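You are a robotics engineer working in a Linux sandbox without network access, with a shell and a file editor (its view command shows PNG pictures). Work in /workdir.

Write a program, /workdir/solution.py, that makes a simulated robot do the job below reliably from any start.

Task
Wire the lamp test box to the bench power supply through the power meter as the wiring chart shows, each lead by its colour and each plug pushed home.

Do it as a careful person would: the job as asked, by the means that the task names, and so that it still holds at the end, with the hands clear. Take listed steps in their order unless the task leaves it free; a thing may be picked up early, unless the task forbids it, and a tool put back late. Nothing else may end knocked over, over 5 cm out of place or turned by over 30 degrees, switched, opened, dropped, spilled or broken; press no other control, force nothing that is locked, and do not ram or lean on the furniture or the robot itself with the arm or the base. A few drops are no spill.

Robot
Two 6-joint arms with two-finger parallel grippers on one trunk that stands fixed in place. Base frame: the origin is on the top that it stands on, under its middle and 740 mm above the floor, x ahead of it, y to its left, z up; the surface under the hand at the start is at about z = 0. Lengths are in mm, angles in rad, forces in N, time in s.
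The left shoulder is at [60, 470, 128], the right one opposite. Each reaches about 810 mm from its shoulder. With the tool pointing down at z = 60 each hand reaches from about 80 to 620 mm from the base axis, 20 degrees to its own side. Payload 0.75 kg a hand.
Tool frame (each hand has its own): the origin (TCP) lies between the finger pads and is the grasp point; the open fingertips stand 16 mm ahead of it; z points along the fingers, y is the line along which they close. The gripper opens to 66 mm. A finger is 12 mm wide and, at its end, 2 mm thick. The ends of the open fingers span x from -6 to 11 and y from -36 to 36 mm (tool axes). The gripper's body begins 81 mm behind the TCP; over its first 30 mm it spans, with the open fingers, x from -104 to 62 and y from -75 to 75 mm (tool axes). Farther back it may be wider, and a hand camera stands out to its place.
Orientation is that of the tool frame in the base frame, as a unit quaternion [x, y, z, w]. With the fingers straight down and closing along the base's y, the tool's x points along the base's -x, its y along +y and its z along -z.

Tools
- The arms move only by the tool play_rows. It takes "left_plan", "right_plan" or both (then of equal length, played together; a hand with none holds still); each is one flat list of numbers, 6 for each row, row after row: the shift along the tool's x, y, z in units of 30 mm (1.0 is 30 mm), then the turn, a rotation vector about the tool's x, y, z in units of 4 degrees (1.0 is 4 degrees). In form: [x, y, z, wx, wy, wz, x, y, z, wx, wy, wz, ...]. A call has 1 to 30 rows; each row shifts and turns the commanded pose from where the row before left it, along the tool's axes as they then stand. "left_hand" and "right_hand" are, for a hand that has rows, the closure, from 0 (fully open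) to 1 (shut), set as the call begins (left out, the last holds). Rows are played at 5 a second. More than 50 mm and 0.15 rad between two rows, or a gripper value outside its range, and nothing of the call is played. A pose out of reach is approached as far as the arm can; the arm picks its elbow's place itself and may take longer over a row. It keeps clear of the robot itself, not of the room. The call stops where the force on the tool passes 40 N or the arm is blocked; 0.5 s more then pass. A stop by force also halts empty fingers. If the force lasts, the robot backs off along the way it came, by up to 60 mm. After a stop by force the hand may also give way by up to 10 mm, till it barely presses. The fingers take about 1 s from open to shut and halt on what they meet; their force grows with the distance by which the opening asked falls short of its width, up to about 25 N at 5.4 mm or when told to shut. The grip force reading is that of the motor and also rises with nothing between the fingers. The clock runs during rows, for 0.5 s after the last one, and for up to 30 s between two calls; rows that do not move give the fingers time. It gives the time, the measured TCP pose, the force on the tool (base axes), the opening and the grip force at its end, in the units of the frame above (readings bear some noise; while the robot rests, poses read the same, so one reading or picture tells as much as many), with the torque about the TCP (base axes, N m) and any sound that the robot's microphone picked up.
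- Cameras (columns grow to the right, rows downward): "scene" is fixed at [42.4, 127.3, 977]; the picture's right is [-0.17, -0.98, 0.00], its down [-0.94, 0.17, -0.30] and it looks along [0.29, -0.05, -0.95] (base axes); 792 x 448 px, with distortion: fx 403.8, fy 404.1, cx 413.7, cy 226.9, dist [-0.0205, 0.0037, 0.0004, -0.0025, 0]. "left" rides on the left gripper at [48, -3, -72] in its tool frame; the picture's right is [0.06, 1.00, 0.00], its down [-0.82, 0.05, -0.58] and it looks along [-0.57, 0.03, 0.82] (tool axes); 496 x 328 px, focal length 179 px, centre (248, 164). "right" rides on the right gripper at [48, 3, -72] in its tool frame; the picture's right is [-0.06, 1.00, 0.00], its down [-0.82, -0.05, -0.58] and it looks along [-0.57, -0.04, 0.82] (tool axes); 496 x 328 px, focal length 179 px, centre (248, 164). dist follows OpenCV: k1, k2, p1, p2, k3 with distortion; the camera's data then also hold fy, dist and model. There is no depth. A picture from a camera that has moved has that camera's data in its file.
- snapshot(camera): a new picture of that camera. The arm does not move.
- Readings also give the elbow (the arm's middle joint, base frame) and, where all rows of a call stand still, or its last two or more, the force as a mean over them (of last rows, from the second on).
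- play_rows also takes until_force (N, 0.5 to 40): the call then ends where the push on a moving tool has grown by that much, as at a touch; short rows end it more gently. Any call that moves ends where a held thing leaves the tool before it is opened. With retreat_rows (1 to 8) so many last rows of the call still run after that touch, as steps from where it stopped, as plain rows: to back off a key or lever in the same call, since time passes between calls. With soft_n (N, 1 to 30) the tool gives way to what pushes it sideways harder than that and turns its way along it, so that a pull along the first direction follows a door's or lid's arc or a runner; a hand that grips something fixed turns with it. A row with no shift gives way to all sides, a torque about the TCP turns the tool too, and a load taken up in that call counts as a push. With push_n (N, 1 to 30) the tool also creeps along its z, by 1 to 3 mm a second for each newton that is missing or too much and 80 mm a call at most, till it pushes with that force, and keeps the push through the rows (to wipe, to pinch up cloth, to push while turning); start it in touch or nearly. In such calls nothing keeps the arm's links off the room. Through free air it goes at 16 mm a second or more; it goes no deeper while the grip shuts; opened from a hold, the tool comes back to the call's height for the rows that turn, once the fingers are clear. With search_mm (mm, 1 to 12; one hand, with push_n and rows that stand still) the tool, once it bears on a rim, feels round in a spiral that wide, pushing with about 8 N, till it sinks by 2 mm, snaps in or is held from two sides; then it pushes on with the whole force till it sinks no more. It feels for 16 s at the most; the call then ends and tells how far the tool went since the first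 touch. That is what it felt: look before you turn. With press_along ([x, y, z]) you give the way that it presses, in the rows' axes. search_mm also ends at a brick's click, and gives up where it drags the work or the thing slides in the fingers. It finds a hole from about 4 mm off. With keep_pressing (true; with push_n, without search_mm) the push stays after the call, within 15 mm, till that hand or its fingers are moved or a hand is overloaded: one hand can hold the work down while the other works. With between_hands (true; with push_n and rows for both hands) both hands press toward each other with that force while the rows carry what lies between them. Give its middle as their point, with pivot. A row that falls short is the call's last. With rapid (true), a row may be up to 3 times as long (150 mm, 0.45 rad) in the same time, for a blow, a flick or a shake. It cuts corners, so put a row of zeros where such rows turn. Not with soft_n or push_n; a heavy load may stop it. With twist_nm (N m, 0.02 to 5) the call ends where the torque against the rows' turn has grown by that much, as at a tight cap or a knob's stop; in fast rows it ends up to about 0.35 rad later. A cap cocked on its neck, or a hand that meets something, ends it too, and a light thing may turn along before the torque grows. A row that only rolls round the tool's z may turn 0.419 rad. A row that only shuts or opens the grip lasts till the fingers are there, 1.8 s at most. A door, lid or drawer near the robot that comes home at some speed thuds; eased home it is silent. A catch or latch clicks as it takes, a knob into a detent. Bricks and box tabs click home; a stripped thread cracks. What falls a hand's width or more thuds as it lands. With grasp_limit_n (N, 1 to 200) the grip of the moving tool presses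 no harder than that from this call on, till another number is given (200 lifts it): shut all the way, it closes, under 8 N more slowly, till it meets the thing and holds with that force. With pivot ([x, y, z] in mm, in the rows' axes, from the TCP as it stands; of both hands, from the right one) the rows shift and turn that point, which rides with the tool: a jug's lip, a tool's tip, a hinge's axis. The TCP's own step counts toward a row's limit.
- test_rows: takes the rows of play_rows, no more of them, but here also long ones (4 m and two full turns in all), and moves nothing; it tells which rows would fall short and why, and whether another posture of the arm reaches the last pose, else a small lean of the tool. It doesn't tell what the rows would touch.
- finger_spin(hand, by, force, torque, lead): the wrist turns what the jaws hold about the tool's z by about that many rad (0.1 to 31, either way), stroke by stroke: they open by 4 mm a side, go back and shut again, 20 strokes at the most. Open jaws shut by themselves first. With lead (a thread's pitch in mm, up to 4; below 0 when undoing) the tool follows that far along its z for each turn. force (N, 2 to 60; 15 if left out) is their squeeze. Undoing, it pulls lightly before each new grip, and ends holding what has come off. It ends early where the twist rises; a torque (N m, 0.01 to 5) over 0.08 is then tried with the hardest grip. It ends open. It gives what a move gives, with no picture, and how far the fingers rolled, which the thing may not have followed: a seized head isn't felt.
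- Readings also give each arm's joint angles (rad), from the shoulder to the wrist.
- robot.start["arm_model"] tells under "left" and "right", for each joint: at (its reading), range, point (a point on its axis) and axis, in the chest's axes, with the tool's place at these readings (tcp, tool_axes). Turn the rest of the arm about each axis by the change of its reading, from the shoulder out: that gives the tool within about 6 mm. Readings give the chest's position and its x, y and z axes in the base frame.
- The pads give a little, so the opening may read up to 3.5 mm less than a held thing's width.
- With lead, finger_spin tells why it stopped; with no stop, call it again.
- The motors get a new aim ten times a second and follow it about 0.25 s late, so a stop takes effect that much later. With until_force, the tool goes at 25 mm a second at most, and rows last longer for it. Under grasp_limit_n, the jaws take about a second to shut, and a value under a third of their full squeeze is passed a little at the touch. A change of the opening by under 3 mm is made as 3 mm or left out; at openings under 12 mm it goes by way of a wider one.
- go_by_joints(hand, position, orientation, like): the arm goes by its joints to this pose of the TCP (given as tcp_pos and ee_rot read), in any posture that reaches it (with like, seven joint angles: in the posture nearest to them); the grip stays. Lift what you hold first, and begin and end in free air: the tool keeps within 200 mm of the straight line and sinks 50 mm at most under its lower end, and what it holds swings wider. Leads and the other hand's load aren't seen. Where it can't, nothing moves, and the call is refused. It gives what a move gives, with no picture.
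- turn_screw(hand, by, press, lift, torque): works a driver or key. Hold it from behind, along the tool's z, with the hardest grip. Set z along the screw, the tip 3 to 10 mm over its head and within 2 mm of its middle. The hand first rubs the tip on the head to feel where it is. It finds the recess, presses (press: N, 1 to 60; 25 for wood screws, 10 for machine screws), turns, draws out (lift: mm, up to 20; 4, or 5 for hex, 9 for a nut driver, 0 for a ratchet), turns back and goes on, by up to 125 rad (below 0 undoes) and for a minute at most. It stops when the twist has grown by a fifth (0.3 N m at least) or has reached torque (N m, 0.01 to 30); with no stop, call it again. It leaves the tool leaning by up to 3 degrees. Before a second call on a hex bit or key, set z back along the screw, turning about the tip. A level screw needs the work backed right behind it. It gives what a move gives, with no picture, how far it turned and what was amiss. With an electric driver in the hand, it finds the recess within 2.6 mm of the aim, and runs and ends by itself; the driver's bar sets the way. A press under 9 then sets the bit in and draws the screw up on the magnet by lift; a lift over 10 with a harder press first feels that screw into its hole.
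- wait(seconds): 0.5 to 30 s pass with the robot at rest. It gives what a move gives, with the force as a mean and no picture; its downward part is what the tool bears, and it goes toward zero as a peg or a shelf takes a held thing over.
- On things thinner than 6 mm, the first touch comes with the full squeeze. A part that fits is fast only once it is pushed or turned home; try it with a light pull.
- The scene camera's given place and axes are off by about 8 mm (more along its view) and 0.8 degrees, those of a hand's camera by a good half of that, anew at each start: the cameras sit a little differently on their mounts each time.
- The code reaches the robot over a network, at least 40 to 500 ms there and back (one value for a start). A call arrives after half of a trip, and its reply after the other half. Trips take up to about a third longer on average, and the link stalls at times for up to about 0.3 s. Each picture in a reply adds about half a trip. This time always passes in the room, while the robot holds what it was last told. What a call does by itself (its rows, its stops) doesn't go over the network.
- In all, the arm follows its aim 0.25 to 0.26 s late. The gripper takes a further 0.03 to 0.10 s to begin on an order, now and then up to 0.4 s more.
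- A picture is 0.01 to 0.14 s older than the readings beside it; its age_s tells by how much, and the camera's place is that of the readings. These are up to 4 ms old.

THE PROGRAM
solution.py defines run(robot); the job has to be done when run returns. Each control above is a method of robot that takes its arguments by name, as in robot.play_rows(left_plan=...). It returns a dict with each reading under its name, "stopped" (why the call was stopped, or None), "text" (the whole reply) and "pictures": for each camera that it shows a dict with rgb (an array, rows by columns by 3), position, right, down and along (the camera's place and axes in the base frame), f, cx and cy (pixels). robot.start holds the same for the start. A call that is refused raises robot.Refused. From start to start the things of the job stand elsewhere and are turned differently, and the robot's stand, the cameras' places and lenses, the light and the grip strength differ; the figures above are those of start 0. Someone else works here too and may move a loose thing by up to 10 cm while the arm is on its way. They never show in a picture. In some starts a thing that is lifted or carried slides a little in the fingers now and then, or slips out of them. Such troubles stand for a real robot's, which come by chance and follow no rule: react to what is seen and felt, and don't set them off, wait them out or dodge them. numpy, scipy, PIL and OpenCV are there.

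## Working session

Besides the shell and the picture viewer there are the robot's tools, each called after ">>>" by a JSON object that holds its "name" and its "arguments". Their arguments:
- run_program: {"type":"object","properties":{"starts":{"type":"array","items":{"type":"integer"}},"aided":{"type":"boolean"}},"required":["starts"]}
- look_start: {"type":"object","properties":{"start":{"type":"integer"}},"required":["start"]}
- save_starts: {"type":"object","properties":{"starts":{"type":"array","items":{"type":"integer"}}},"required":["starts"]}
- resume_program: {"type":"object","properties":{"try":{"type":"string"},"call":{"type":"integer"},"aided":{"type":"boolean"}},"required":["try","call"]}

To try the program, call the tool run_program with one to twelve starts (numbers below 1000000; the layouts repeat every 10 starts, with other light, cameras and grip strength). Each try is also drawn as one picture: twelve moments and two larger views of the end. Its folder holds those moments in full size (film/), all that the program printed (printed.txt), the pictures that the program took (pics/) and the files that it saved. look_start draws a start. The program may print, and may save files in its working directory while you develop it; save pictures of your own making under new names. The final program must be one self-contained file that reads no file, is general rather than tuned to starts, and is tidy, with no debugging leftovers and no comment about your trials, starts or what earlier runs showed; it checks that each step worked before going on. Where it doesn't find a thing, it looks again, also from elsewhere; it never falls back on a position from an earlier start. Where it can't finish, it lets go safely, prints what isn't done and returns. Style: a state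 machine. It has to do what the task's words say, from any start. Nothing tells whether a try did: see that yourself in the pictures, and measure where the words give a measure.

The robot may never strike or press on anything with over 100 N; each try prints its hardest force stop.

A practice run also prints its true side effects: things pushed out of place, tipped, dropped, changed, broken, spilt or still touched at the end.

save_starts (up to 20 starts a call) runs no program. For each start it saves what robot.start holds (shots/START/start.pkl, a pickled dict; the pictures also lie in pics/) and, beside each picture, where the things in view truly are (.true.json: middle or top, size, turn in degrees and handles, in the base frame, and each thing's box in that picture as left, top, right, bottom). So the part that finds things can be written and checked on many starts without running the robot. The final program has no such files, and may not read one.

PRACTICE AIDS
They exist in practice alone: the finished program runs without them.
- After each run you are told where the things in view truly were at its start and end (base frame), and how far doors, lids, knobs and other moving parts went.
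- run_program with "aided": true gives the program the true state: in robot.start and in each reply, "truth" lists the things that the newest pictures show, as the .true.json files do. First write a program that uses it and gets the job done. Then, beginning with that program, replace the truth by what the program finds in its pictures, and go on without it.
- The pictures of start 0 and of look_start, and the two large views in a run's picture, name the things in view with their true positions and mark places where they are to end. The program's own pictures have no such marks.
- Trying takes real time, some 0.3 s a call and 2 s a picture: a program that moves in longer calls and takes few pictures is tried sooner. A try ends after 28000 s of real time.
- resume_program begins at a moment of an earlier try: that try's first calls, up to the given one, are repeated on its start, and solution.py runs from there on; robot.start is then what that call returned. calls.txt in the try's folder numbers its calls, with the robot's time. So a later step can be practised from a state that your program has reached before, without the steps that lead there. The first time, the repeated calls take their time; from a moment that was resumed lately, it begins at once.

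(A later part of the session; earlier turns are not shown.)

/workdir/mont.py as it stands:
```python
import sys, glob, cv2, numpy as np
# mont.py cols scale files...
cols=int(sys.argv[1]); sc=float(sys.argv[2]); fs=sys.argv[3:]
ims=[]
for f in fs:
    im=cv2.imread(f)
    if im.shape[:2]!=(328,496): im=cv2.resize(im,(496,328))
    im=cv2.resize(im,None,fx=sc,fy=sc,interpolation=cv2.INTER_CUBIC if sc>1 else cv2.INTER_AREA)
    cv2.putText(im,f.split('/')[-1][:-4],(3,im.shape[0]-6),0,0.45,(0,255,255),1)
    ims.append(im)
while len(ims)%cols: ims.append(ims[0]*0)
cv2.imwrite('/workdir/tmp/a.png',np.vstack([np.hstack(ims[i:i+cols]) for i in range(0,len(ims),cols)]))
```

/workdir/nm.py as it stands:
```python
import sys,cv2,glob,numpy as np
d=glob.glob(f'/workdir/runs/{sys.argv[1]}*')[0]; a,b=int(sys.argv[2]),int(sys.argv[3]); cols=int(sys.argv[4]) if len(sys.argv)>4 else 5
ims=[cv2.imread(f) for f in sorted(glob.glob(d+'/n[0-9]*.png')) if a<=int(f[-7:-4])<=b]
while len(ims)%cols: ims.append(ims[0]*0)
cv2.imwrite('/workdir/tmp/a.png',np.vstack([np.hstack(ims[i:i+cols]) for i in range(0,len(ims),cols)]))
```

```bash
cd /workdir && python sm.py -t 025 | cut -c1-420
```

```text
##### 025_start20
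@333 v098 blue R lamp1 [222 77] lean 0 MISS[1.9 -0.1 -0.7]1.2>-3.8 E-6 P15
##### 025_start21
@157 v048 blue R lamp1 [247 138] lean 0 MISS[5.8 -1.5 -1]5.6>4.1 MISS[2.7 0.6 -0.9]1.7>-1.6 MISS[3.2 -0.6 -1.1]-0.5>-1.0 T:v067 back_off blue does not go home lay [210 80 6] 75
@232 v068 blue R lamp1 [212 86] lean 0 MISS[2.2 -1 -1.7]0.8>0.0 E-11 P15
@427 v122 black L supply1 [221 215] lean 0 E-7 E-10 {476:10 : force on tool passed its limit at} {477:11 : force on tool passed its limit at} T:v137 back_off socket of supply not where it lay [246 188 6] -90 {482:topped in row 14 : held thing left tool;} T:v137 lay_down left hand stopped on its way:
@491 v140 black L supply1 [268 197] lean 16 backs out MISS[0.6 1.2 -1.5]-3.5>-3.6 MISS[3.2 -0.7 -0.9]-3.1>-3.2 E-8 T:v159 back_off black does not go home lay [198 132 6] -45
@560 v162 black L supply1 [221 142] lean 0 MISS[3.2 1 -1.1]1.5>-4.0 MISS[2.2 -0.7 -0.4]0.1>-5.1 MISS[3.1 0.3 -0.3]-2.9>-5.8 T:v181 back_off black does not go home lay [174 181 6] -45
@623 v182 black L supply1 [189 180] lean 0 backs out E-11 E-19 E-23 T:v201 back_off black does not go home lay [150 211 6] -30
##### 025_start23
##### 025_start24
##### 025_start25
@160 v050 blue R lamp1 [200 77] lean 0 MISS[2.5 0.6 -1.1]-1.3>-5.1 E-10 P15
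@329 v092 red L supply0 [316 126] lean 0 E-10 E-10 T:v107 back_off socket of supply not where it lay [270 197 6] -90
##### 025_start26
@190 v066 yellow R lamp0 [300 100] lean 0 MISS[4.4 1.7 0.9]-0.6>-0.5 E-11 P15
@316 v105 blue R lamp1 [260 62] lean 0 backs out E-11 P15 T:v129 find_plugs no loose blue found T:v144 find_plugs no loose blue found T:v159 find_plugs no loose blue found T:v174 find_plugs no loose blue found
##### 025_start27
##### 025_start28
@253 v080 blue R lamp1 [206 42] lean 0 T:v083 take_hold a finger has landed on somet
##### 025_start29
@85 v030 yellow R lamp0 [354 -14] lean -20 MISS[2 -0.7 -2.2]-1.9>-5.9 E-9 {133:10 : arm was blocked ; commanded pose i} P18
@337 v094 red L supply0 [172 171] lean 0 E-10 E-13 T:v109 back_off socket of supply not where it lay [174 181 6] -105
@395 v112 red L supply0 [177 179] lean 0 MISS[3.3 -0.4 -1.4]-2.6>-5.7 MISS[3.4 0 -0.7]-2.3>-4.2 MISS[3.4 0 -1.2]-1.6>-4.2 T:v131 back_off red does not go home lay [198 187 6] -90
@491 v142 red L meter0 [146 192] lean 0 E-11 P15 T:v166 find_plugs no loose black found
@593 v181 black L supply1 [298 204] lean 4 T:v184 take_hold fingers did not close on bla
##### 025_start32
@40 v019 yellow R lamp0 [360 -8] lean -20 MISS[3.6 -0.6 -1.2]-2.0>-3.9 MISS[3.2 1.2 -0.7]-0.8>-0.4 MISS[3.5 -0.9 -1.9]-0.6>-0.6 T:v038 back_off yellow does not go home lay [282 11 6] 90
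@282 v087 yellow R lamp0 [310 -1] lean 0 MISS[3.5 -2.1 -3.5]3.5>1.7 MISS[6 -0.3 -1.3]5.6>-1.5 MISS[2.3 -0.1 -1.6]-0.6>-1.0 T:v106 back_off yellow does not go home lay [318 -19 6] 45
@354 v107 yellow R lamp0 [318 -43] lean 0 T:v110 pick something lies in way of fingers
@368 v111 yellow R lamp0 [319 -58] lean 0 MISS[5.3 0.8 -1.3]5.3>5.3 MISS[8.6 -0.1 -1.7]8.2>7.4 MISS[8.2 -0.4 -2.2]7.8>7.8 T:v130 back_off yellow does not go home lay [318 10 6] 0
@462 v136 yellow L shift [237 34] lean 0 T:v138 pick something lies in way of fingers
@552 v159 yellow R lamp0 [239 34] lean 0 T:v162 take_hold a finger has landed on somet
@570 v163 yellow R lamp0 [238 29] lean 0 T:v166 take_hold a finger has landed on somet
@588 v167 yellow L meter2 [238 42] lean 0 E-12 P15 T:v178 choose_shift a yellow cannot be reache
```

```bash
cd /workdir && awk '/== pick call 43/,/== find_plugs call 48/' runs/025_start21/log.txt | grep -v "moved" | cut -c1-230 | sed -n 20,130p
```

```text
(no output)
```

```bash
cd /workdir && grep -n "^== " runs/025_start21/log.txt | awk '$4>420 && $4<495' ; awk '/== enter call 45/,/== recover/' runs/025_start21/log.txt | grep -v "moved" | cut -c1-250 | head -70
```

```text
1073:== push_home call 421 t 637.3 real 915
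1076:== release call 422 t 641.9 real 929
1081:== next_lead call 425 t 646.9 real 936
1083:== find_plugs call 425 t 646.9 real 936
1088:== choose_move call 427 t 649.2 real 938
1090:== check_box call 427 t 649.2 real 938
1095:== pick call 429 t 651.8 real 941
1106:== take_hold call 434 t 660.6 real 948
1115:== lift call 439 t 666.6 real 954
1120:== carry call 441 t 668.8 real 958
1132:== line_up call 444 t 675.3 real 970
1158:== enter call 452 t 681.4 real 982
1163:== push_home call 454 t 685.2 real 991
1174:== back_off call 459 t 708.5 real 1054
1184:== line_up call 462 t 712.5 real 1062
1210:== enter call 470 t 718.9 real 1073
1215:== push_home call 472 t 722.5 real 1079
1226:== back_off call 477 t 741.7 real 1125
1233:== recover call 480 t 745.5 real 1133
1235:== lay_down call 481 t 747.1 real 1135
1240:== recover call 482 t 751.0 real 1145
1245:== next_lead call 485 t 755.0 real 1148
1247:== find_plugs call 485 t 755.0 real 1148
1252:== choose_move call 487 t 758.4 real 1151
1254:== check_box call 487 t 758.4 real 1151
1259:== next_lead call 489 t 761.8 real 1154
1261:== find_plugs call 489 t 761.8 real 1154
1266:== choose_move call 491 t 764.4 real 1159
1268:== check_box call 491 t 764.4 real 1159
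1273:== pick call 493 t 767.3 real 1162
== enter call 452 t 681.4 real 982
      . 453 l [377.6 295.9  45.4] lead [ -9  18  -7  -4 -12  -8] F [-11.4   4.2   4.2] w 10.6
      . 454 l [382.8 295.2  45.4] lead [-25  15 -16 -32 -14  15] F [-17.83   4.02   2.07] w 10.6
entered -1.7>-6.8 3.1
== push_home call 454 t 685.2 real 991
      . 455 l [396.5 295.2  46.8] lead [-35   3 -10 -22 -18   2] F [-13.3  -3.3   3.7] w 10.6
pushed 15 [-20.6   1.3] 
      . 456 l [396.5 295.6  46.5] lead [-40   2 -14 -20 -17   2] F [-14.9  -2.2   1.9] w 10.6
pushed 17 [-20.6   1.4] 
      . 457 l [396.6 295.5  46.8] lead [-41   3 -16 -24 -17  11] F [-15.5  -1.4   0.8] w 10.6
pushed 18 [-20.7   1.2] 
      . 458 l [396.5 295.4  46.6] lead [-53   2 -23 -30 -18   7] F [-17.8  -4.   -2.9] w 10.6
pushed 23 [-20.7   1.4] 
      . 459 l [397.1 295.8  46.7] lead [-63   0 -29 -37 -19  18] F [-23.5  -2.5  -3.2] w 10.6
pushed 28 [-21.2   1.2] 
== back_off call 459 t 708.5 real 1054
      . 460 l [396.7 296.4  46.2] lead [  3  11  -4 -11   0  11] F [-4.6  1.5 -0.2] w 10.6
      . 461 l [344.5 298.2  48. ] lead [11  5  6 -8  4 11] F [ 5.3 -2.9 -2. ] w 10.6
      * 462 v132 left
wide 0.96 [-0. -1.  1.]
grip (array([ -0.2,  -0. , -10.9]), 25.9, 0.2) 6.78
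collar [ 0.7  0.8 -0.6] q 6.8
   tip error [36.8 -2.6  0.4]
   true plug [344.0, 302.0, 37.0] 0 mine [346.8 298.2  37.1] 0.1 socket [410.5 295.5  37.5]
== line_up call 462 t 712.5 real 1062
      . 463 l [360.3 294.5  49.7] lead [ -1  19 -10   5   4 -10] F [-4.8  2.5  0.7] w 10.6
      * 464 v133 left
grip (array([ -1.1,  -0.2, -11. ]), 23.5, 0.6) 7.55
collar [ 0.8  0.5 -0.9] q 7.0
   tip error [21.4  1.8 -2.9]
   true plug [360.0, 298.0, 39.0] 0 mine [362.2 294.3  38.8] 2.6 socket [410.6 295.9  37.1]
      . 465 l [370.7 296.3  50.3] lead [  1  21  -8 -10   3   7] F [-5.1  3.4 -0.2] w 10.6
      * 466 v134 left
collar [ 0.5  0.4 -0.3] q 6.6
   tip error [11.6  0.5 -2.1]
   true plug [370.0, 300.0, 40.0] -3 mine [372.1 296.1  39.3] -0.3 socket [410.7 296.2  37. ]
      . 467 l [377.  296.6  49.5] lead [-1 20 -9 -1  3  6] F [-3.2  3.5  0.8] w 10.6
      * 468 v135 left
collar [ 0.3 -0.8  0.4] q 5.8
   tip error [ 5.4 -0.4 -1.3]
   true plug [376.0, 301.0, 39.0] -2 mine [378.5 296.5  38.5] 0.3 socket [410.9 295.5  37.4]
      . 469 l [379.3 295.9  48.8] lead [  2  19  -8 -10   7   9] F [-5.2  2.  -0.1] w 10.6
      * 470 v136 left
collar [-0.6 -0.2  0.1] q 6.1
   tip error [ 3.  -0.2 -0.3]
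   true plug [379.0, 300.0, 38.0] -3 mine [380.7 295.6  37.7] -0.3 socket [410.7 295.4  37.3]
== enter call 470 t 718.9 real 1073
      . 471 l [385.9 296.   47.3] lead [  1  17  -6 -11  -4   6] F [-6.3  3.3  0.5] w 10.6
      . 472 l [392.7 296.4  47.6] lead [-17  12 -15 -16  -8  11] F [-10.53   2.39  -0.93] w 10.6
entered -3.5>-10.5 1.1
== push_home call 472 t 722.5 real 1079
      . 473 l [395.3 293.9  45.7] lead [-49   5 -21 -26 -34   1] F [-22.3  -0.9   4.4] w 10.6
pushed 15 [-12.9   3.5] 
      . 474 l [395.4 291.7  44.9] lead [-56   3 -25 -31 -24  10] F [-23.4   0.2   4.7] w 10.6
pushed 17 [-13.    5.7] 
      . 475 l [394.8 291.6  43.6] lead [-58   0 -28 -34 -21  15] F [-21.2  -3.1  -1.5] w 10.6
pushed 18 [-12.4   6.8] 
      . 476 l [393.7 292.1  47.1] lead [-65  -1 -10 -90 -74  52] F [ 2.2 -1.2 -6.4] w 10.6 stopped in row 10 (left hand): the force on the tool passed its limit at 41 N (the readings are from after the stop); the commanded pose is now the measured on
pushed 23 [-11.    4.3] 
      . 477 l [393.1 296.3  46.9] lead [-75 -12 -24 -66 -71  23] F [-1.6  0.9 -6.8] w 10.6 stopped in row 11 (left hand): the force on the tool passed its limit at 44 N (the readings are from after the stop); the commanded pose is now the measured on
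pushed 28 [-10.5   2.6] 
== back_off call 477 t 741.7 real 1125
      . 478 l [393.3 296.   47.4] lead [ 0  0  2 -2 -2  4] F [-1.76  1.39 -6.61] w 10.6
      . 479 l [356.3 301.7  46.8] lead [ 26 -22  12   9   7  -4] F [ 13.4  -2.9 -10.7] w 10.6
      * 480 v137 left
wide 0.37 [  0.  11. -12.]
TROUBLE back_off the socket of the supply is not where it was seen
== recover call 480 t 745.5 real 1133
```

```bash
cd /workdir && sed -n 1090,1162p runs/025_start21/log.txt | grep -v moved | cut -c1-200; grep -h "^pushed" runs/025*/log.txt | sort | uniq -c | awk '{print $3,$4,$5,$6,$7}' | tr '\n' ';' | cut -c1-3000; python mont.py 3 1.3 runs/025_start21/v{127,131,132,136,137,138}.png
```

```text
== check_box call 427 t 649.2 real 938
      . 428 l [326.3 316.8 128. ] lead [ -3   2   8   0  -3 -11] F [ 3.92 -3.69  0.32] w 66.0
      * 429 v123 left
fit_box supply 2 2 [-0.3 -0.1  0.3] 0.5
== pick call 429 t 651.8 real 941
      . 430 l [222.4 223.8  71.2] lead [ 9 15  4 10 -2 -2] F [-0.24  0.97  1.22] w 23.4
      * 431 v124 left
plug [220.5 216.3   6. ] -91.8 0.99 clutter 0.0
      . 432 l [223.  220.8  44. ] lead [10 16 10 14  0 -8] F [0.4 0.4 3.3] w 23.4
      * 433 v125 left
plug [221.2 215.4   6. ] -91.6 0.98 clutter 0.0
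      . 434 l [220.9 221.5  22.7] lead [  6  21   8  21   2 -20] F [ 0.7 -0.8  4.1] w 23.4
== take_hold call 434 t 660.6 real 948
      . 435 l [220.8 220.5  18.2] lead [  2  22  12  17 -10 -15] F [-1.2  2.8  8.8] w 23.2
      . 436 l [221.  220.2  18.4] lead [ 1 10  4  6  1  0] F [-1.1  0.5 -0.8] w 23.4
      . 437 l [221.2 221.1  18. ] lead [ 1 10  4 16  1 -3] F [ 0.58 -1.25 -1.69] w 15.4
      . 438 l [222.  220.3  17.7] lead [ 5 24 13  4 -4  3] F [-2.8  3.2  9.2] w 15.4
touch err [ 1.1  0.6 -0.4]
      . 439 l [222.6 220.6  18.1] lead [ 5 26 13 11 -2 -6] F [-1.01  1.72  8.76] w 10.6
in hand [  5.1  -1.3 -12.1] w 10.6
== lift call 439 t 666.6 real 954
      . 440 l [219.9 220.6  73.2] lead [ 6  6 -7  6  2  0] F [ 0.7  0.2 -5.3] w 10.6
      * 441 v126 left
grip (array([  4.7,  -0.1, -10.9]), 25.1, -0.9) 8.98
== carry call 441 t 668.8 real 958
lean 0
      . 442 l [343.4 297.7  83.3] lead [ 7 20 -7  4  3  6] F [-2.95  2.85 -0.06] w 10.6
      . 443 l [345.1 295.   48.5] lead [ 4 21  8 -4 -1  7] F [ 0.1 -1.1  3.1] w 10.6
      * 444 v127 left
wide 0.98 [0. 0. 0.]
grip (array([  5.1,  -0.1, -10.8]), 26.1, -0.9) 4.84
collar [-0.6  0.2  0.8] q 6.8
   tip error [32.6  1.3 -0.3]
   true plug [352.0, 299.0, 36.0] 0 mine [352.5 294.9  37.5] -1.2 socket [412.1 295.7  36.7]
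== line_up call 444 t 675.3 real 970
      . 445 l [357.  295.1  48.7] lead [ 1 19 -4 -6 -2 13] F [-3.   2.1  2.5] w 10.6
      * 446 v128 left
grip (array([  5.1,  -0. , -10.9]), 26.3, -0.7) 7.27
collar [-0.8 -0.5  0.4] q 6.9
   tip error [20.2  0.7 -0.8]
   true plug [365.0, 299.0, 36.0] 2 mine [364.5 295.1  37.8] -0.3 socket [411.7 295.3  36.8]
      . 447 l [365.9 295.6  49.1] lead [  3  19  -4 -11  -1  11] F [-4.7  2.2  0.2] w 10.6
      * 448 v129 left
collar [-1.3  0.4  0.3] q 6.6
   tip error [10.8  0.3 -1.3]
   true plug [373.0, 300.0, 37.0] 2 mine [373.4 295.6  38.2] -0.2 socket [411.2 295.6  36.8]
      . 449 l [371.4 295.5  49.2] lead [ 1 17 -4 -3  1  4] F [-1.9  1.5  0.3] w 10.6
      * 450 v130 left
collar [-1.9  0.3  0.3] q 7.2
   tip error [ 4.4  0.8 -1.8]
   true plug [379.0, 299.0, 37.0] 2 mine [379.  295.4  38.3] 0.3 socket [410.5 295.9  36.6]
      . 451 l [371.6 296.2  48.9] lead [-3 22 -9  5  1 -8] F [-5.   2.9  1.1] w 10.6
      * 452 v131 left
collar [-0.6 -0.   0.6] q 6.7
   tip error [ 4.2 -0.1 -1.2]
   true plug [379.0, 300.0, 37.0] 2 mine [379.2 296.2  38.1] 0.1 socket [410.4 295.9  36.9]
== enter call 452 t 681.4 real 982
      . 453 l [377.6 295.9  45.4] lead [ -9  18  -7  -4 -12  -8] F [-11.4   4.2   4.2] w 10.6
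      . 454 l [382.8 295.2  45.4] lead [-25  15 -16 -32 -14  15] F [-17.83   4.02   2.07] w 10.6
entered -1.7>-6.8 3.1
15 [-12.9 3.5]  ;15 [-15. 1.1]  ;15 [-16.4 1.3] snap ;15 [-17.1 0.2] snap ;15 [-17.1 1.5] snap ;15 [-17.3 1.7] snap ;15 [-17.4 0.9] snap ;15 [-17.4 1.1] snap ;15 [-17.6 1.2] snap ;15 [-17.8 0.2] snap ;15 [-17.8 1.1] snap ;15 [-17.9 1.4] snap ;15 [-17.9 2.3] snap ;15 [-18. 0.6] snap ;15 [-18. 0.9] snap ;15 [-18. 1.] snap ;15 [-18.1 1.4] snap ;15 [-18.2 2. ] snap;15 [-18.3 0.7] snap ;15 [-18.3 1.4] snap ;15 [-18.6 0.7] snap ;15 [-18.6 1.6] snap ;15 [-18.6 2. ] snap;15 [-18.6 2.1] snap ;15 [-18.7 1.2] snap ;15 [-18.8 0.4] snap ;15 [-18.8 1.8] snap ;15 [-18.9 1.3] snap ;15 [-18.9 1.5] snap ;15 [-19.1 0.9] snap ;15 [-19.1 1.1] snap ;15 [-19.1 2.1] snap ;15 [-19.2 0.8] snap ;15 [-19.2 1. ] snap;15 [-19.4 1.2] snap ;15 [-19.4 1.8] snap ;15 [-19.5 0.5] snap ;15 [-19.5 1.2] snap ;15 [-19.7 0.5] snap ;15 [-19.7 0.8] snap ;15 [-19.7 0.9] snap ;15 [-19.7 1. ] snap;15 [-19.8 0.3] snap ;15 [-19.8 0.6] snap ;15 [-19.8 1. ] snap;15 [-19.9 1.8] snap ;15 [-20. 0.8] snap ;15 [-20. 0.9] snap ;15 [-20. 1.2] snap ;15 [-20. 1.] snap ;15 [-20.1 0.4] snap ;15 [-20.1 0.9] snap ;15 [-20.1 1.7] snap ;15 [-20.2 0.5] snap ;15 [-20.4 2.3] snap ;15 [-20.6 1.3]  ;15 [-20.6 2.2] snap ;15 [-20.8 1.4] snap ;15 [-20.9 0.4] snap ;15 [-20.9 1.3]  ;15 [-21. 0.6] snap ;15 [-21.1 1.4] snap ;15 [-21.2 0.2] snap ;15 [-21.2 1.6] snap ;15 [-21.2 1.7] snap ;15 [-21.3 0.2] snap ;15 [-21.3 0.4] snap ;15 [-21.3 0.6] snap ;15 [-21.8 2.5] snap ;15 [-22.1 0.9] snap ;15 [-22.3 2. ] snap;15 [-22.4 0.9] snap ;15 [-22.6 2.9] snap ;15 [-24. 8.9]  ;15 [-24.1 2.2] snap ;15 [-26.3 7.9] snap ;15 [-26.8 5.4]  ;15 [-28. 9.7] snap ;15 [-28.9 9.2]  ;15 [-29.2 4.3]  ;15 [-30. 2.2]  ;15 [-31.4 4.6]  ;15 [-31.7 3.5]  ;15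 [-33. 3.5] snap ;15 [-33.6 3.7]  ;17 [-13. 5.7]  ;17 [-20.6 1.4]  ;17 [-20.9 2.2] snap ;17 [-34.1 12.4]  ;17 [-9.7 2. ] ;18 [-12.4 6.8]  ;18 [-19.6 2.9] snap ;18 [-20.7 1.2]  ;23 [-11. 4.3]  ;23 [-20.7 1.4]  ;28 [-10.5 2.6]  ;28 [-21.2 1.2]  ;
```

View /workdir/tmp/a.png

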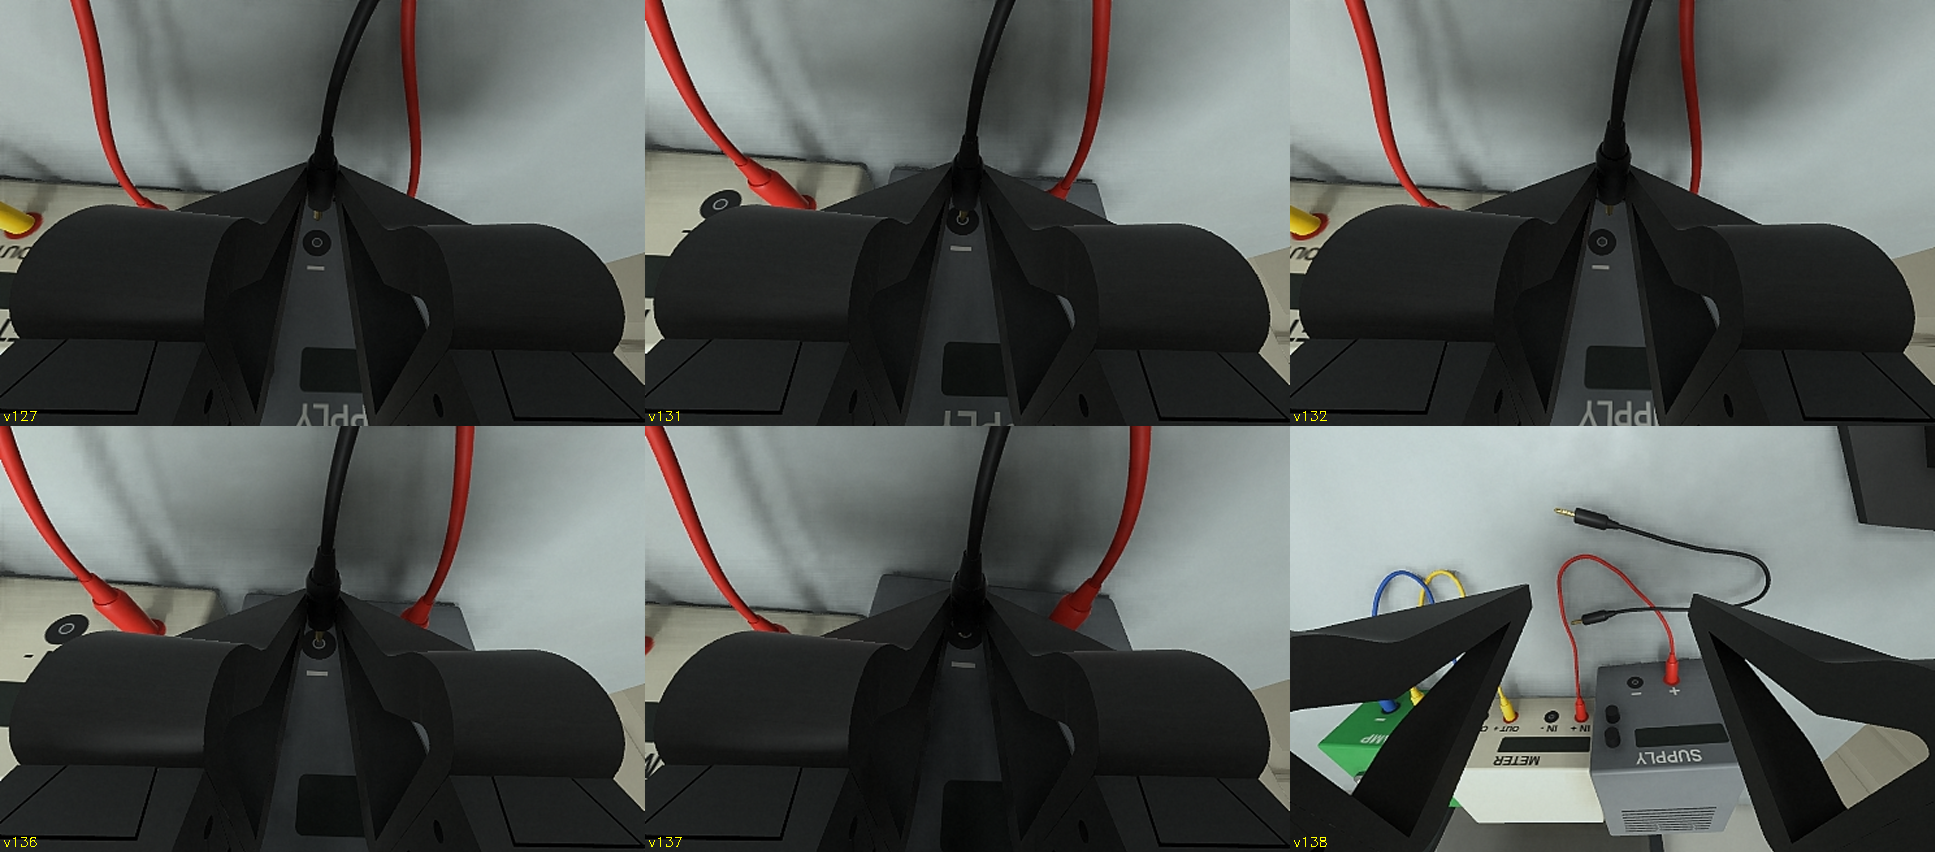

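```bash
cd /workdir && grep -n "GRIP_BACK\|GRIP_TILT =\|FINGERTIP =" src/*.py | head -5; awk '/== lift call/{n++} n==1' runs/025_start32/log.txt | grep -v "moved" | cut -c1-150 | sed -n '1,125p' | grep -v "^collar\|^\s*\* " | sed 's/  */ /g'; python nm.py 025_start32 22 37 8
```

```text
src/a_head.py:45:FINGERTIP = np.array([7.4, 0.0, 16.0])  # the corner of the fingers that meets the bench first
src/a_head.py:46:GRIP_TILT = 24 * DEG  # the pin then shows between the fingers, and the hand clears the boxes
src/a_head.py:47:GRIP_BACK = 6.0  # the tool point's place behind the middle of a plug's body
src/d_scene.py:213:        return cls(colour, np.array([GRIP_BACK, 0, (frame @ FINGERTIP)[2] + PLUG_RADIUS]) @ frame, tilt)
src/f_job.py:255:        return stance(plug.middle - GRIP_BACK * plug.axis + above * np.cross(axes[:, 1], -plug.axis), heading, tilt, lean)
== lift call 53 t 85.5 real 115
 . 54 r [354.6 -13.7 66. ] lead [ -8 -20 -8 -3 -2 6] F [-0.4 -0.4 -3.8] w 10.4
grip (array([ 5.3, -0.8, -14.8]), 24.3, -0.7) 9.25
== carry call 55 t 87.7 real 120
lean 15
 . 56 r [333.4 -96.8 91.7] lead [-2 -7 2 -8 -1 7] F [ 4.16 6.55 -0.81] w 10.4
 . 57 r [339.7 -94.5 56.2] lead [ -8 10 11 -13 -2 15] F [0.4 1.3 3.3] w 10.4
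wide 0.95 [-0. -1. 0.]
grip (array([ 4.7, -0.8, -14.9]), 20.1, -1.1) 7.9
 tip error [27.5 -2.3 -6.6]
 true plug [348.0, -96.0, 41.0] -1 mine [348. -91.7 42.2] 3.8 socket [402.3 -96.6 37.4]
== hold_lamp call 58 t 94.5 real 134
hold 37 [ 437. -79. 104. -105. 43. 15.]
 . 59 l [436.4 -79.6 118.9] lead [-1 -1 -5 9 -5 -3] F [-7.53 7.76 -0.45] w 0.0
 . 60 l [436.5 -79.3 105.6] lead [ -3 -26 15 18 -12 -9] F [ 9.7 -9.8 -0.6] w 0.0
 . 61 l [436.4 -80. 110. ] lead [ -2 -29 10 6 -5 -1] F [ 10.6 -11.9 -0.2] w 0.0
 . 62 l [436.8 -79.1 104.6] lead [-2 -6 9 6 -6 -4] F [ 2.8 -5.1 2. ] w 0.0
 . 63 l [436.7 -79.8 104.7] lead [ 54 61 58 -15 19 -4] F [ 1.85 7.91 24.59] w 0.0
holding [-0. -0.6 3.5] [ 1.85 7.91 24.59]
== line_up call 63 t 105.4 real 146
 . 64 r [346.5 -98.1 52.8] lead [-11 10 -6 -8 -1 1] F [-4.3 -5. -0.3] w 10.4
grip (array([ 5.7, -0.8, -14.8]), 22.3, -0.8) 8.23
 tip error [21.1 0.1 0.9]
 true plug [353.0, -100.0, 37.0] -5 mine [354.1 -95.2 38. ] -2.8 socket [402.1 -96.6 37.5]
 . 66 r [355.4 -99. 52.7] lead [-12 10 -9 -6 -5 7] F [-3.5 -5.3 0.7] w 10.4
 tip error [11.4 0.8 -1.2]
 true plug [364.0, -101.0, 38.0] -3 mine [363.6 -96.2 38.2] -0.4 socket [402. -96.8 36.8]
 . 68 r [361.6 -98. 53.5] lead [-13 8 -5 3 -8 -7] F [-4. -5.6 -0.1] w 10.4
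 tip error [ 5.6 -0.4 -1.9]
 true plug [369.0, -100.0, 39.0] -3 mine [369.9 -95.3 39.1] -0.3 socket [402.4 -97. 37.1]
 . 70 r [363.7 -98.3 53. ] lead [-10 10 -7 -8 -5 6] F [-3.9 -4.9 -0.5] w 10.4
 tip error [ 3.6 -0.6 -1.2]
 true plug [372.0, -100.0, 38.0] -3 mine [371.9 -95.4 38.5] -0.6 socket [402.4 -97. 37.1]
== enter call 71 t 111.0 real 158
 . 72 r [369.2 -98.9 51.4] lead [-17 14 -13 3 -3 -10] F [-4.8 -3.7 1.4] w 10.4
 . 73 r [371.1 -99. 51.7] lead [-68 18 -29 -3 -3 -21] F [-5.6 -4.6 0.6] w 10.4 right hand out of reach, approached as far as the arm can: r
entered -2.0>-3.9 0.1
== back_off call 73 t 113.3 real 162
 . 74 r [352.1 -86.2 50.8] lead [-52 5 -3 -11 -10 -10] F [ 1.5 1.2 -0.1] w 10.4
 . 75 r [315.6 -89.2 45.7] lead [-57 -6 -8 -4 -9 -19] F [ 4.1 6.4 -1.4] w 10.4
wide 0.93 [-0. -1. -1.]
grip (array([ 5.8, -0.9, -14.8]), 23.8, -0.5) 10.71
 tip error [53.8 -8.8 5.9]
 true plug [323.0, -90.0, 32.0] -3 mine [323.2 -86.3 30.9] -2.5 socket [403.6 -96.9 35.7]
== line_up call 76 t 116.2 real 168
 . 77 r [348.8 -97.4 55.3] lead [-15 16 -21 -16 -8 -9] F [-3.7 -5.9 0. ] w 10.4
grip (array([ 5.6, -0.9, -14.8]), 21.6, -0.5) 6.39
 tip error [19. -0.3 -5.7]
 true plug [357.0, -99.0, 41.0] -1 mine [357.5 -94.6 41.1] 1.8 socket [403.4 -96.9 36.2]
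 . 79 r [356.3 -99.7 50.3] lead [-15 15 -28 4 -3 -33] F [-4.3 -5.5 -0.8] w 10.4
 tip error [11.3 1.6 -0.1]
 true plug [364.0, -101.0, 36.0] -3 mine [364.6 -97.1 35.8] -0.0 socket [402.9 -97.1 35.7]
 . 81 r [362.4 -98.3 53.1] lead [ -9 17 -21 -5 -4 -13] F [-3.5 -5.6 0.4] w 10.4
 tip error [ 5.7 -0.1 -1.9]
 true plug [370.0, -100.0, 38.0] -3 mine [370.6 -95.6 38.6] -0.4 socket [403.2 -96.9 36.5]
 . 83 r [364.8 -99.7 51.5] lead [ -8 18 -25 -8 -3 -4] F [-4. -5.6 1.7] w 10.4
 tip error [ 3.2 1.2 -0.7]
 true plug [373.0, -102.0, 37.0] -3 mine [372.9 -97. 36.9] -0.2 socket [403.1 -96.8 36.2]
== enter call 84 t 123.2 real 181
 . 85 r [368.8 -98.8 50.3] lead [-13 25 -36 -6 3 -17] F [-5.9 -6.4 1. ] w 10.4
 . 86 r [368.4 -97.8 50.9] lead [-69 31 -54 -10 1 -37] F [-4.8 -5.9 1.5] w 10.4 right hand out of reach, approached as far as the arm can: r
entered -0.8>-0.4 0.7
== back_off call 86 t 125.6 real 184
 . 87 r [342. -86.3 43.9] lead [-62 9 -33 -6 -1 -38] F [ 5. 5.3 -1.4] w 10.4
 . 88 r [310. -86.6 47.8] lead [-62 8 -28 -13 -3 -30] F [ 4.1 6.7 -2.4] w 10.4
wide 0.94 [-0. -1. 0.]
grip (array([ 6. , -0.9, -14.7]), 24.4, -0.3) 12.27
 tip error [ 59. -11.5 5.4]
 true plug [317.0, -87.0, 33.0] -4 mine [317.5 -83.5 32.8] -3.9 socket [402.9 -97. 36.3]
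== line_up call 89 t 128.3 real 191
 . 90 r [346.9 -97.2 53.8] lead [-18 24 -34 -24 -11 -12] F [-4. -6.6 0.6] w 10.4
grip (array([ 5.5, -0.9, -14.8]), 21.3, -0.6) 7.47
 tip error [20.1 -0.5 -4.5]
 true plug [355.0, -98.0, 40.0] 0 mine [355.7 -94.6 39.7] 2.4 socket [402.7 -97.4 36.4]
 . 92 r [356.5 -99.7 51.7] lead [-12 25 -30 -10 -3 -28] F [-4.7 -6. 0.5] w 10.4
 tip error [11. 1.2 -0.9]
 true plug [364.0, -101.0, 37.0] -3 mine [364.6 -97. 37.2] -0.1 socket [402.7 -97.3 36.3]
 . 94 r [361. -99.7 52.8] lead [-14 29 -30 0 0 -31] F [-4. -6.5 -0.3] w 10.4
 tip error [ 6.9 0.9 -1.8]
 true plug [368.0, -101.0, 38.0] -3 mine [369.1 -97. 38.3] -0.1 socket [403. -97.4 36.5]
 . 96 r [364.5 -98.1 53.2] lead [-12 27 -19 -11 -5 -9] F [-3.9 -4.9 0.4] w 10.4
 tip error [ 3.5 -0.9 -1.9]
 true plug [372.0, -100.0, 38.0] -3 mine [372.5 -95.4 38.7] -0.5 socket [403. -97.4 36.5]
== enter call 97 t 135.5 real 206
 . 98 r [368.6 -98.8 51.4] lead [-21 33 -30 -2 -2 -24] F [-7.1 -6. 2.9] w 10.4
 . 99 r [368.6 -98.8 51.4] lead [-74 40 -50 -7 -2 -44] F [-6.4 -7.1 1.5] w 10.4 right hand out of reach, approached as far as the arm can: r
entered -0.6>-0.6 0.5
== back_off call 99 t 137.9 real 208
 . 100 r [343.5 -86.4 47. ] lead [-64 15 -26 -5 -5 -40] F [ 4.9 6.1 -3.1] w 10.4
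TROUBLE back_off the yellow plug does not go home
== recover call 100 t 139.2 real 210
 . 101 r [317.3 -74.3 43.2] lead [-67 14 -22 -6 -8 -41] F [ 3.7 5.9 -2.3] w 10.4
 . 102 l [437.1 -78.9 105.2] lead [-1 -4 7 12 -7 -2] F [-1. 1.9 1.3] w 0.0
 . 103 l [437.4 -78.3 139.5] lead [ -2 -27 -3 9 -5 3] F [-1.4 0.4 -3.2] w 0.0
```

View /workdir/tmp/a.png

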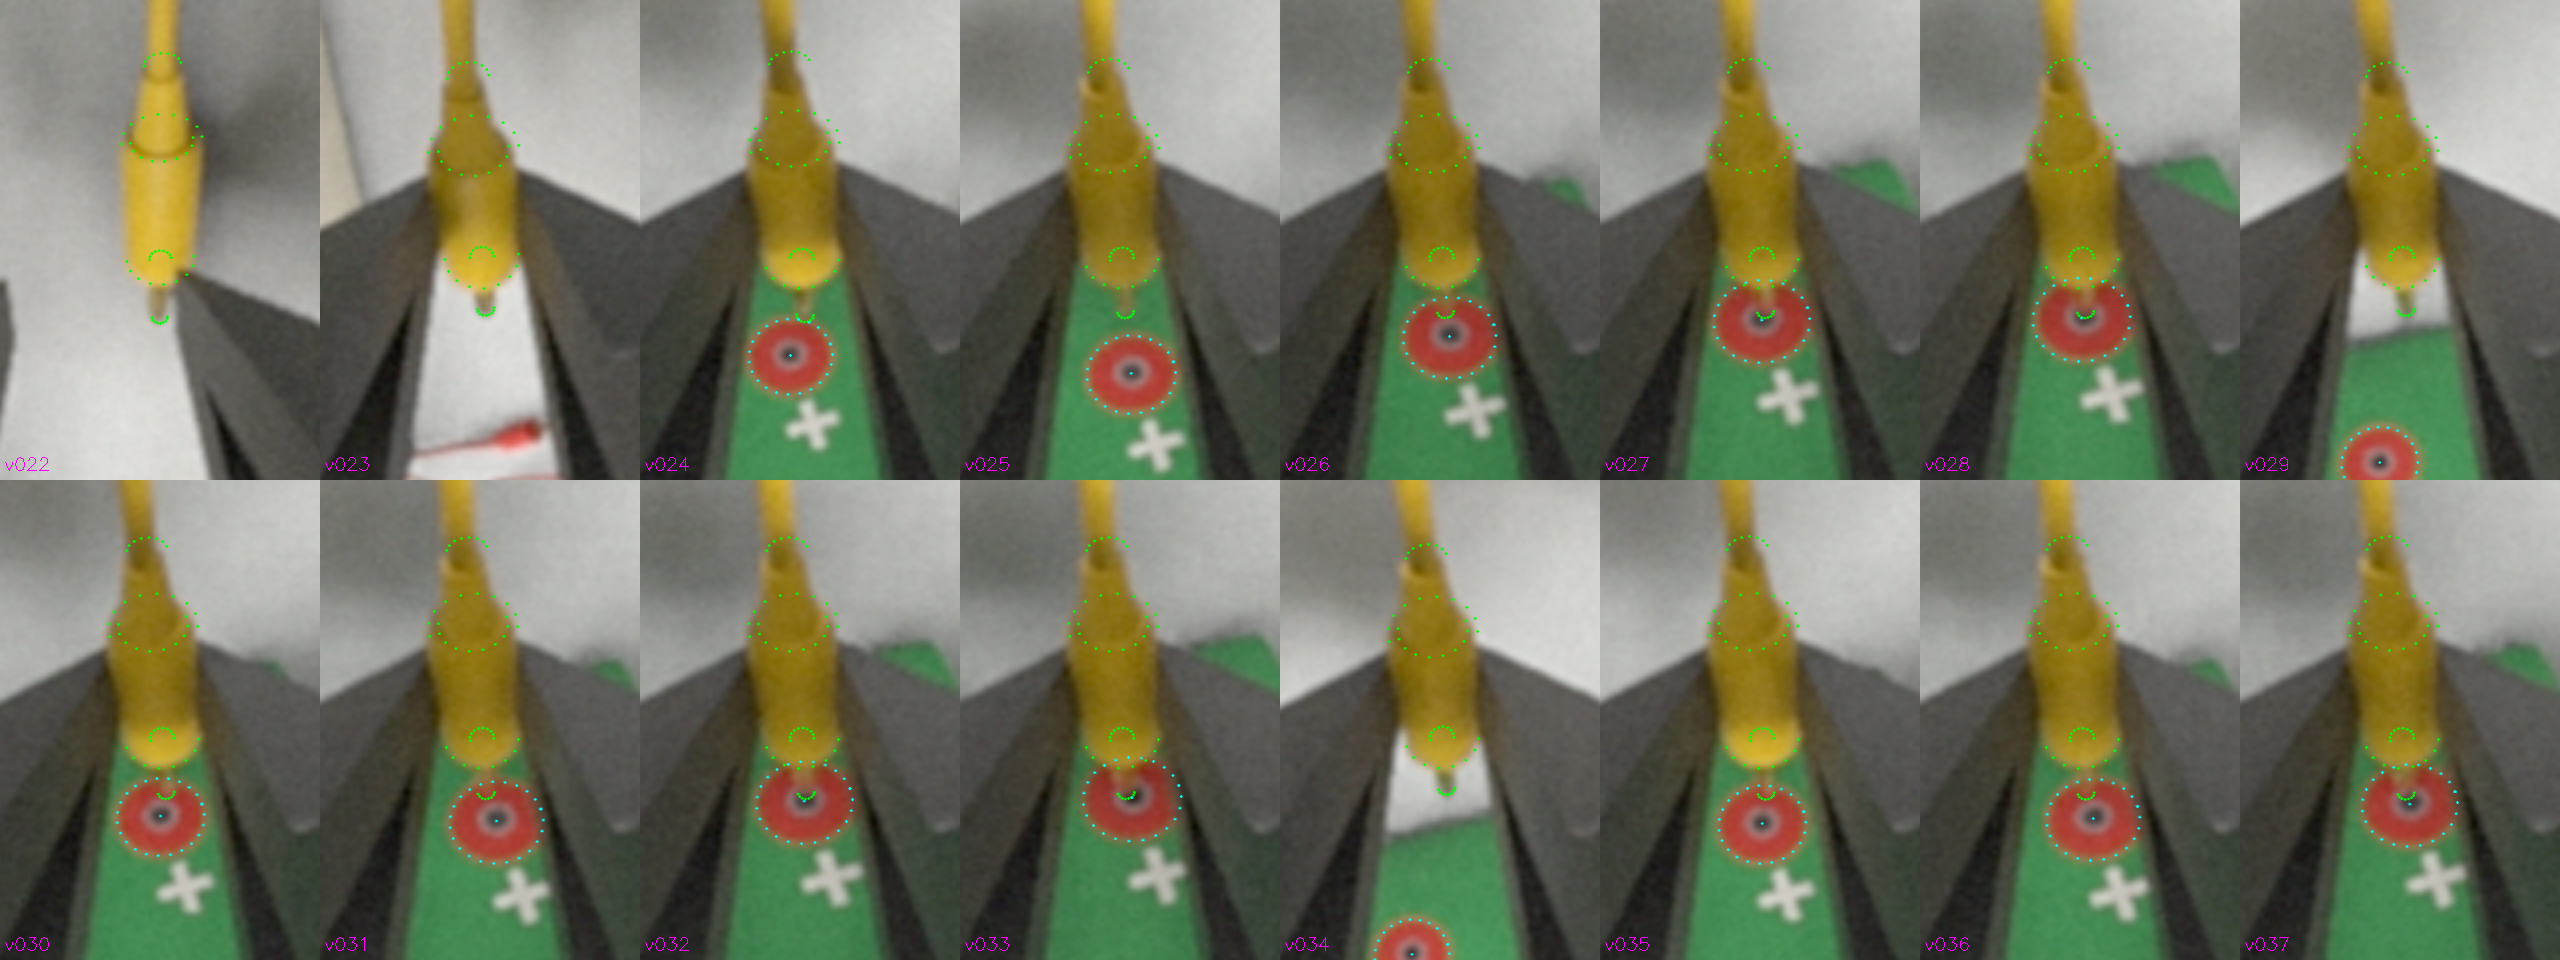

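```bash
cd /workdir && grep -h "out of reach" runs/025*/log.txt | sed 's/.*w [0-9.]* //' | cut -c1-330 | sort | uniq -c | sort -rn | head -20; for d in runs/025*; do echo $d $(grep -c "out of reach" $d/log.txt) $(grep "^hold \|^lean" $d/log.txt | grep -B1 "^hold" | grep -v "^--" | sed 's/  */ /g' | tr '\n' ' '); done; grep -n -A1 "out of reach" runs/025_start32/log.txt | head -0; awk '/== enter call 71/,/== back_off/' runs/025_start32/log.txt
```

```text
      6 (row 1: the arm would meet the other arm; short by 5.0 mm and 0.0 rad)
      4 (row 1: the arm would meet the other arm; short by 4.0 mm and 0.0 rad)
      2 (row 1: the arm would meet the other arm; short by 8.0 mm and 0.0 rad)
      1 (row 5: the arm would meet the other arm; short by 3.0 mm and 0.0 rad)
      1 (row 1: the arm would meet the other arm; short by 5.0 mm and 0.017 rad)
      1 (row 1: the arm would meet the other arm; short by 3.0 mm and 0.0 rad)
runs/025_start20 0 lean 20 hold 9 [485. -45. 105. -90. 35. 15.] lean 15 hold 17 [489. -78. 103. -30. 35. -30.]
runs/025_start21 0 lean 20 hold 6 [517. -1. 105. -75. 35. 0.] lean 20 hold 10 [519. -36. 103. -15. 25. -30.] lean 20 hold 10 [518. -34. 103. -15. 25. -30.]
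runs/025_start23 0 lean 25 hold 9 [452. 4. 105. -90. 35. -15.] lean 20 hold 12 [531. -33. 104. -45. 43. -15.]
runs/025_start24 0 lean 15 hold 35 [529. -86. 103. -30. 43. -30.] lean 10 hold 40 [ 445. -112. 103. -60. 43. -30.]
runs/025_start25 0 lean 20 hold 15 [ 447. -40. 105. -105. 43. 0.] lean 20 hold 22 [530. -76. 103. -45. 50. -15.]
runs/025_start26 0 lean 25 hold 9 [453. 12. 105. -90. 35. -15.] lean 20 hold 13 [533. -23. 104. -45. 43. -15.]
runs/025_start27 0 lean 15 hold 23 [526. -78. 103. -45. 50. -15.] lean 20 hold 15 [ 444. -42. 105. -105. 43. 0.]
runs/025_start28 0 lean 20 hold 9 [519. -3. 105. -90. 35. 15.] lean 15 hold 13 [523. -38. 104. -60. 43. -15.]
runs/025_start29 0 lean 25 hold 49 [431. -86. 103. -60. 35. -30.] lean 25 hold 30 [ 388. -130. 102. -90. 57. -15.]
runs/025_start32 15 lean 15 hold 37 [ 437. -79. 104. -105. 43. 15.] lean 15 hold 33 [ 437. -80. 104. -105. 43. 15.] lean 20 hold 24 [ 436. -92. 104. -105. 43. 15.] lean 15 hold 45 [ 443. -117. 103. -60. 43. -30.]
== enter call 71 t 111.0 real 158
      . 72 r [369.2 -98.9  51.4] lead [-17  14 -13   3  -3 -10] F [-4.8 -3.7  1.4] w 10.4
           moved [-14  16 -18   0   2 -11] miss [  7  -4   6 -12   1  16] [-2.6  0.1  0. ] q [ 0.96  0.32  1.84 -0.39  0.61  1.28]
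      . 73 r [371.1 -99.   51.7] lead [-68  18 -29  -3  -3 -21] F [-5.6 -4.6  0.6] w 10.4 right hand out of reach, approached as far as the arm can: row 1 (row 1: the arm would meet the other arm; short by 4.0 mm and 0.0 rad)
entered -2.0>-3.9 0.1
== back_off call 73 t 113.3 real 162
```

```bash
cd /workdir && awk '/== hold_lamp/{n++} n==2' runs/025_start21/log.txt | grep -v "^collar\|^\s*\* \|true plug" | cut -c1-150 | sed -n '8,75p' | sed 's/  */ /g'; python nm.py 025_start21 52 67 8
```

```text
 moved [ -1 -16 4 4 -6 -10] miss [-2 6 3 6 3 -8] [-0.5 0.9 -5. ] q [0.77 0.84 0.78 0.25 0.9 0.55]
 . 180 l [521.4 -36.1 117.3] lead [ 4 -20 9 13 -7 -6] F [ 8.6 -6.9 -0.3] w 0.0
 moved [ 2 -6 -3 -6 -3 8] miss [ 0 -6 -1 -6 -11 3] [ 2.3 -0.6 6. ] q [0.77 0.83 0.78 0.23 0.89 0.56]
 . 181 l [517.9 -35. 103.1] lead [ 3 5 11 13 -3 -10] F [ 4.9 -3.7 2.2] w 0.0
 moved [ 0 11 30 13 -21 -13] miss [ 0 -11 12 3 -4 -3] [-1.2 0.5 2.9] q [0.77 0.83 0.82 0.25 0.86 0.55]
 . 182 l [515.9 -34.3 100.6] lead [ 57 73 57 7 15 -10] F [ 1.7 8.01 27.18] w 0.0
holding [-3.2 1.2 0.3] [ 1.7 8.01 27.18]
== line_up call 182 t 295.2 real 409
 . 183 r [350.3 -42. 44.7] lead [ 8 5 5 9 2 -8] F [0.2 0.9 2.3] w 10.6
 moved [ 25 18 7 -240 -13 221] miss [ -1 3 -4 -11 0 11] [1.8 0.7 0.6] q [ 1.08 0.4 1.76 -0.51 0.52 1.61]
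grip (array([-0.1, -0.4, -8. ]), 24.8, 3.3) 3.67
 tip error [17.7 -0.6 -2.1]
 . 185 r [353.7 -43.4 42. ] lead [ -2 6 -13 -1 1 -1] F [-3.6 -5.9 0. ] w 10.6
 moved [-13 9 -14 10 2 -20] miss [ 3 0 4 13 4 -13] [-3.3 -0.7 -2. ] q [ 1.06 0.41 1.75 -0.48 0.52 1.58]
 tip error [14.1 0.1 0. ]
 . 187 r [361.7 -42.8 44.5] lead [ -4 7 -14 8 -2 -8] F [-4.8 -7.2 1.4] w 10.6
 moved [-14 6 -12 -5 -7 -2] miss [ 3 -1 1 -13 0 7] [-0. 0.5 1.1] q [ 1.05 0.42 1.74 -0.5 0.52 1.58]
 tip error [ 6. 0. -1.8]
 . 189 r [361.4 -41.5 43.6] lead [-10 9 -17 5 3 -11] F [-7.9 -6.8 1.7] w 10.6
 moved [ -8 6 -10 20 2 -20] miss [ 5 -2 3 7 -2 3] [-3.3 1.3 -0.2] q [ 1.05 0.42 1.73 -0.48 0.52 1.56]
 tip error [ 5.8 -1.5 -1. ]
== enter call 190 t 301.7 real 424
 . 191 r [361.8 -38.6 39. ] lead [-29 7 -21 -2 -1 -10] F [-10.8 -9.1 2.2] w 10.6
 moved [-20 14 -16 4 -3 -24] miss [20 2 4 6 1 -1] [-9.9 4.6 -3. ] q [ 1.05 0.44 1.72 -0.47 0.52 1.54]
 . 192 r [363.3 -37.4 37.2] lead [-85 2 -26 -23 -7 -4] F [-20.98 -9.35 1.32] w 10.6
entered 5.6>4.1 8.4
== back_off call 192 t 305.3 real 431
 . 193 r [363.1 -36.8 36.9] lead [-7 3 -7 6 -2 -9] F [-3.2 -2. 2. ] w 10.6
 . 194 r [336.5 -44.5 41. ] lead [ 5 -19 4 13 -1 -8] F [ 4.5 7.3 -2.5] w 10.6
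 moved [ 68 -70 93 -94 6 164] miss [ -9 14 -7 -12 4 3] [ 5.3 -2.2 -4.5] q [ 1.11 0.39 1.79 -0.56 0.53 1.68]
wide 0.87 [-0. -1. -1.]
grip (array([ 0.2, -0.1, -8.1]), 22.2, -0.3) 4.34
 tip error [27. 4. 1.1]
== line_up call 195 t 308.7 real 439
 . 196 r [342.3 -43.2 45.8] lead [ -3 -17 -13 10 -3 -11] F [-0.4 -0.6 -2.9] w 10.6
 moved [ -61 -8 -24 242 -31 -316] miss [ 2 -3 3 6 0 -3] [-1.9 0.3 0.2] q [ 1.05 0.38 1.77 -0.31 0.5 1.36]
grip (array([ 0.6, 0.1, -8. ]), 23.4, -0.0) 4.27
 tip error [22.7 -0.8 -1.1]
 . 198 r [354.4 -41.7 51.8] lead [ -3 8 -11 4 2 -2] F [-2.1 -3.3 1.9] w 10.6
 moved [-12 15 -16 -47 -4 35] miss [ 0 -11 -1 3 -5 -3] [0.7 2.1 6.3] q [ 1.04 0.38 1.75 -0.35 0.49 1.4 ]
 tip error [11.3 -2.2 -7.6]
 . 200 r [358.7 -45.1 43.4] lead [ -4 5 -13 7 1 -6] F [-3.5 -5.8 -0.1] w 10.6
 moved [-12 18 -13 11 8 -21] miss [ 1 3 2 0 4 -2] [-1. -1.2 -2.5] q [ 1.03 0.4 1.74 -0.34 0.51 1.37]
 tip error [7. 1.5 0.2]
 . 202 r [363.7 -44.5 45. ] lead [ -1 6 -12 1 -4 0] F [-3.8 -6.3 0.7] w 10.6
 moved [-7 4 -8 4 -7 -6] miss [-3 -1 -1 6 2 -6] [ 0.9 -0.7 0.6] q [ 1.02 0.41 1.73 -0.33 0.5 1.36]
 tip error [ 2.7 0.6 -0.9]
== enter call 203 t 315.5 real 456
 . 204 r [364.8 -43.7 42. ] lead [-12 8 -19 2 -8 -8] F [-9.2 -9.4 2.9] w 10.6
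 moved [-13 13 -17 10 -2 -24] miss [11 -2 7 -1 7 8] [-6.1 0.5 -1.6] q [ 1.01 0.42 1.72 -0.32 0.51 1.34]
 . 205 r [368.2 -43. 40.3] lead [-62 4 -26 -21 -7 -4] F [-17.87 -8.79 1.78] w 10.6
entered 1.7>-1.6 4.4
== back_off call 205 t 319.1 real 463
 . 206 r [368.2 -42.4 39.8] lead [ 0 1 -4 -3 -1 2] F [-3.1 -1.4 2.8] w 10.6
 . 207 r [337.5 -43.1 40.5] lead [ 9 -20 7 -5 -4 10] F [ 5.2 7.3 -2.5] w 10.6
 moved [ 70 -57 82 -98 -9 152] miss [-3 12 -5 2 0 -5] [ 1.5 -0. -4.2] q [ 1.07 0.39 1.78 -0.39 0.5 1.46]
wide 0.98 [ 0. 0. -1.]
grip (array([-0.4, 0.1, -8.2]), 14.2, -0.8) 4.05
 tip error [30.5 1.9 -2. ]
== line_up call 208 t 322.5 real 470
 . 209 r [347.9 -43.7 49.3] lead [ -2 8 -15 9 4 -5] F [-5. -6.5 0.5] w 10.6
 moved [ -95 22 -90 400 86 -442] miss [ 4 -14 9 -11 -5 9] [-1.2 -0.1 4.7] q [ 0.98 0.39 1.7 -0. 0.58 1.03]
grip (array([ 0.1, 0.1, -8.2]), 15.8, -0.5) 5.87
 tip error [21.3 -0.5 -5.4]
 . 211 r [357.1 -42.1 45.3] lead [ -3 7 -11 -3 -1 5] F [-3.3 -4.8 1.4] w 10.6
 moved [ -8 21 -16 -37 -9 31] miss [ 1 2 -5 9 2 -3] [-0.9 1.8 0.5] q [ 0.97 0.42 1.68 -0.03 0.57 1.06]
 tip error [11.7 -1.5 -1.7]
 . 213 r [362.9 -44.7 44.5] lead [ -1 8 -15 -5 6 2] F [-5.3 -5.9 -1. ] w 10.6
```

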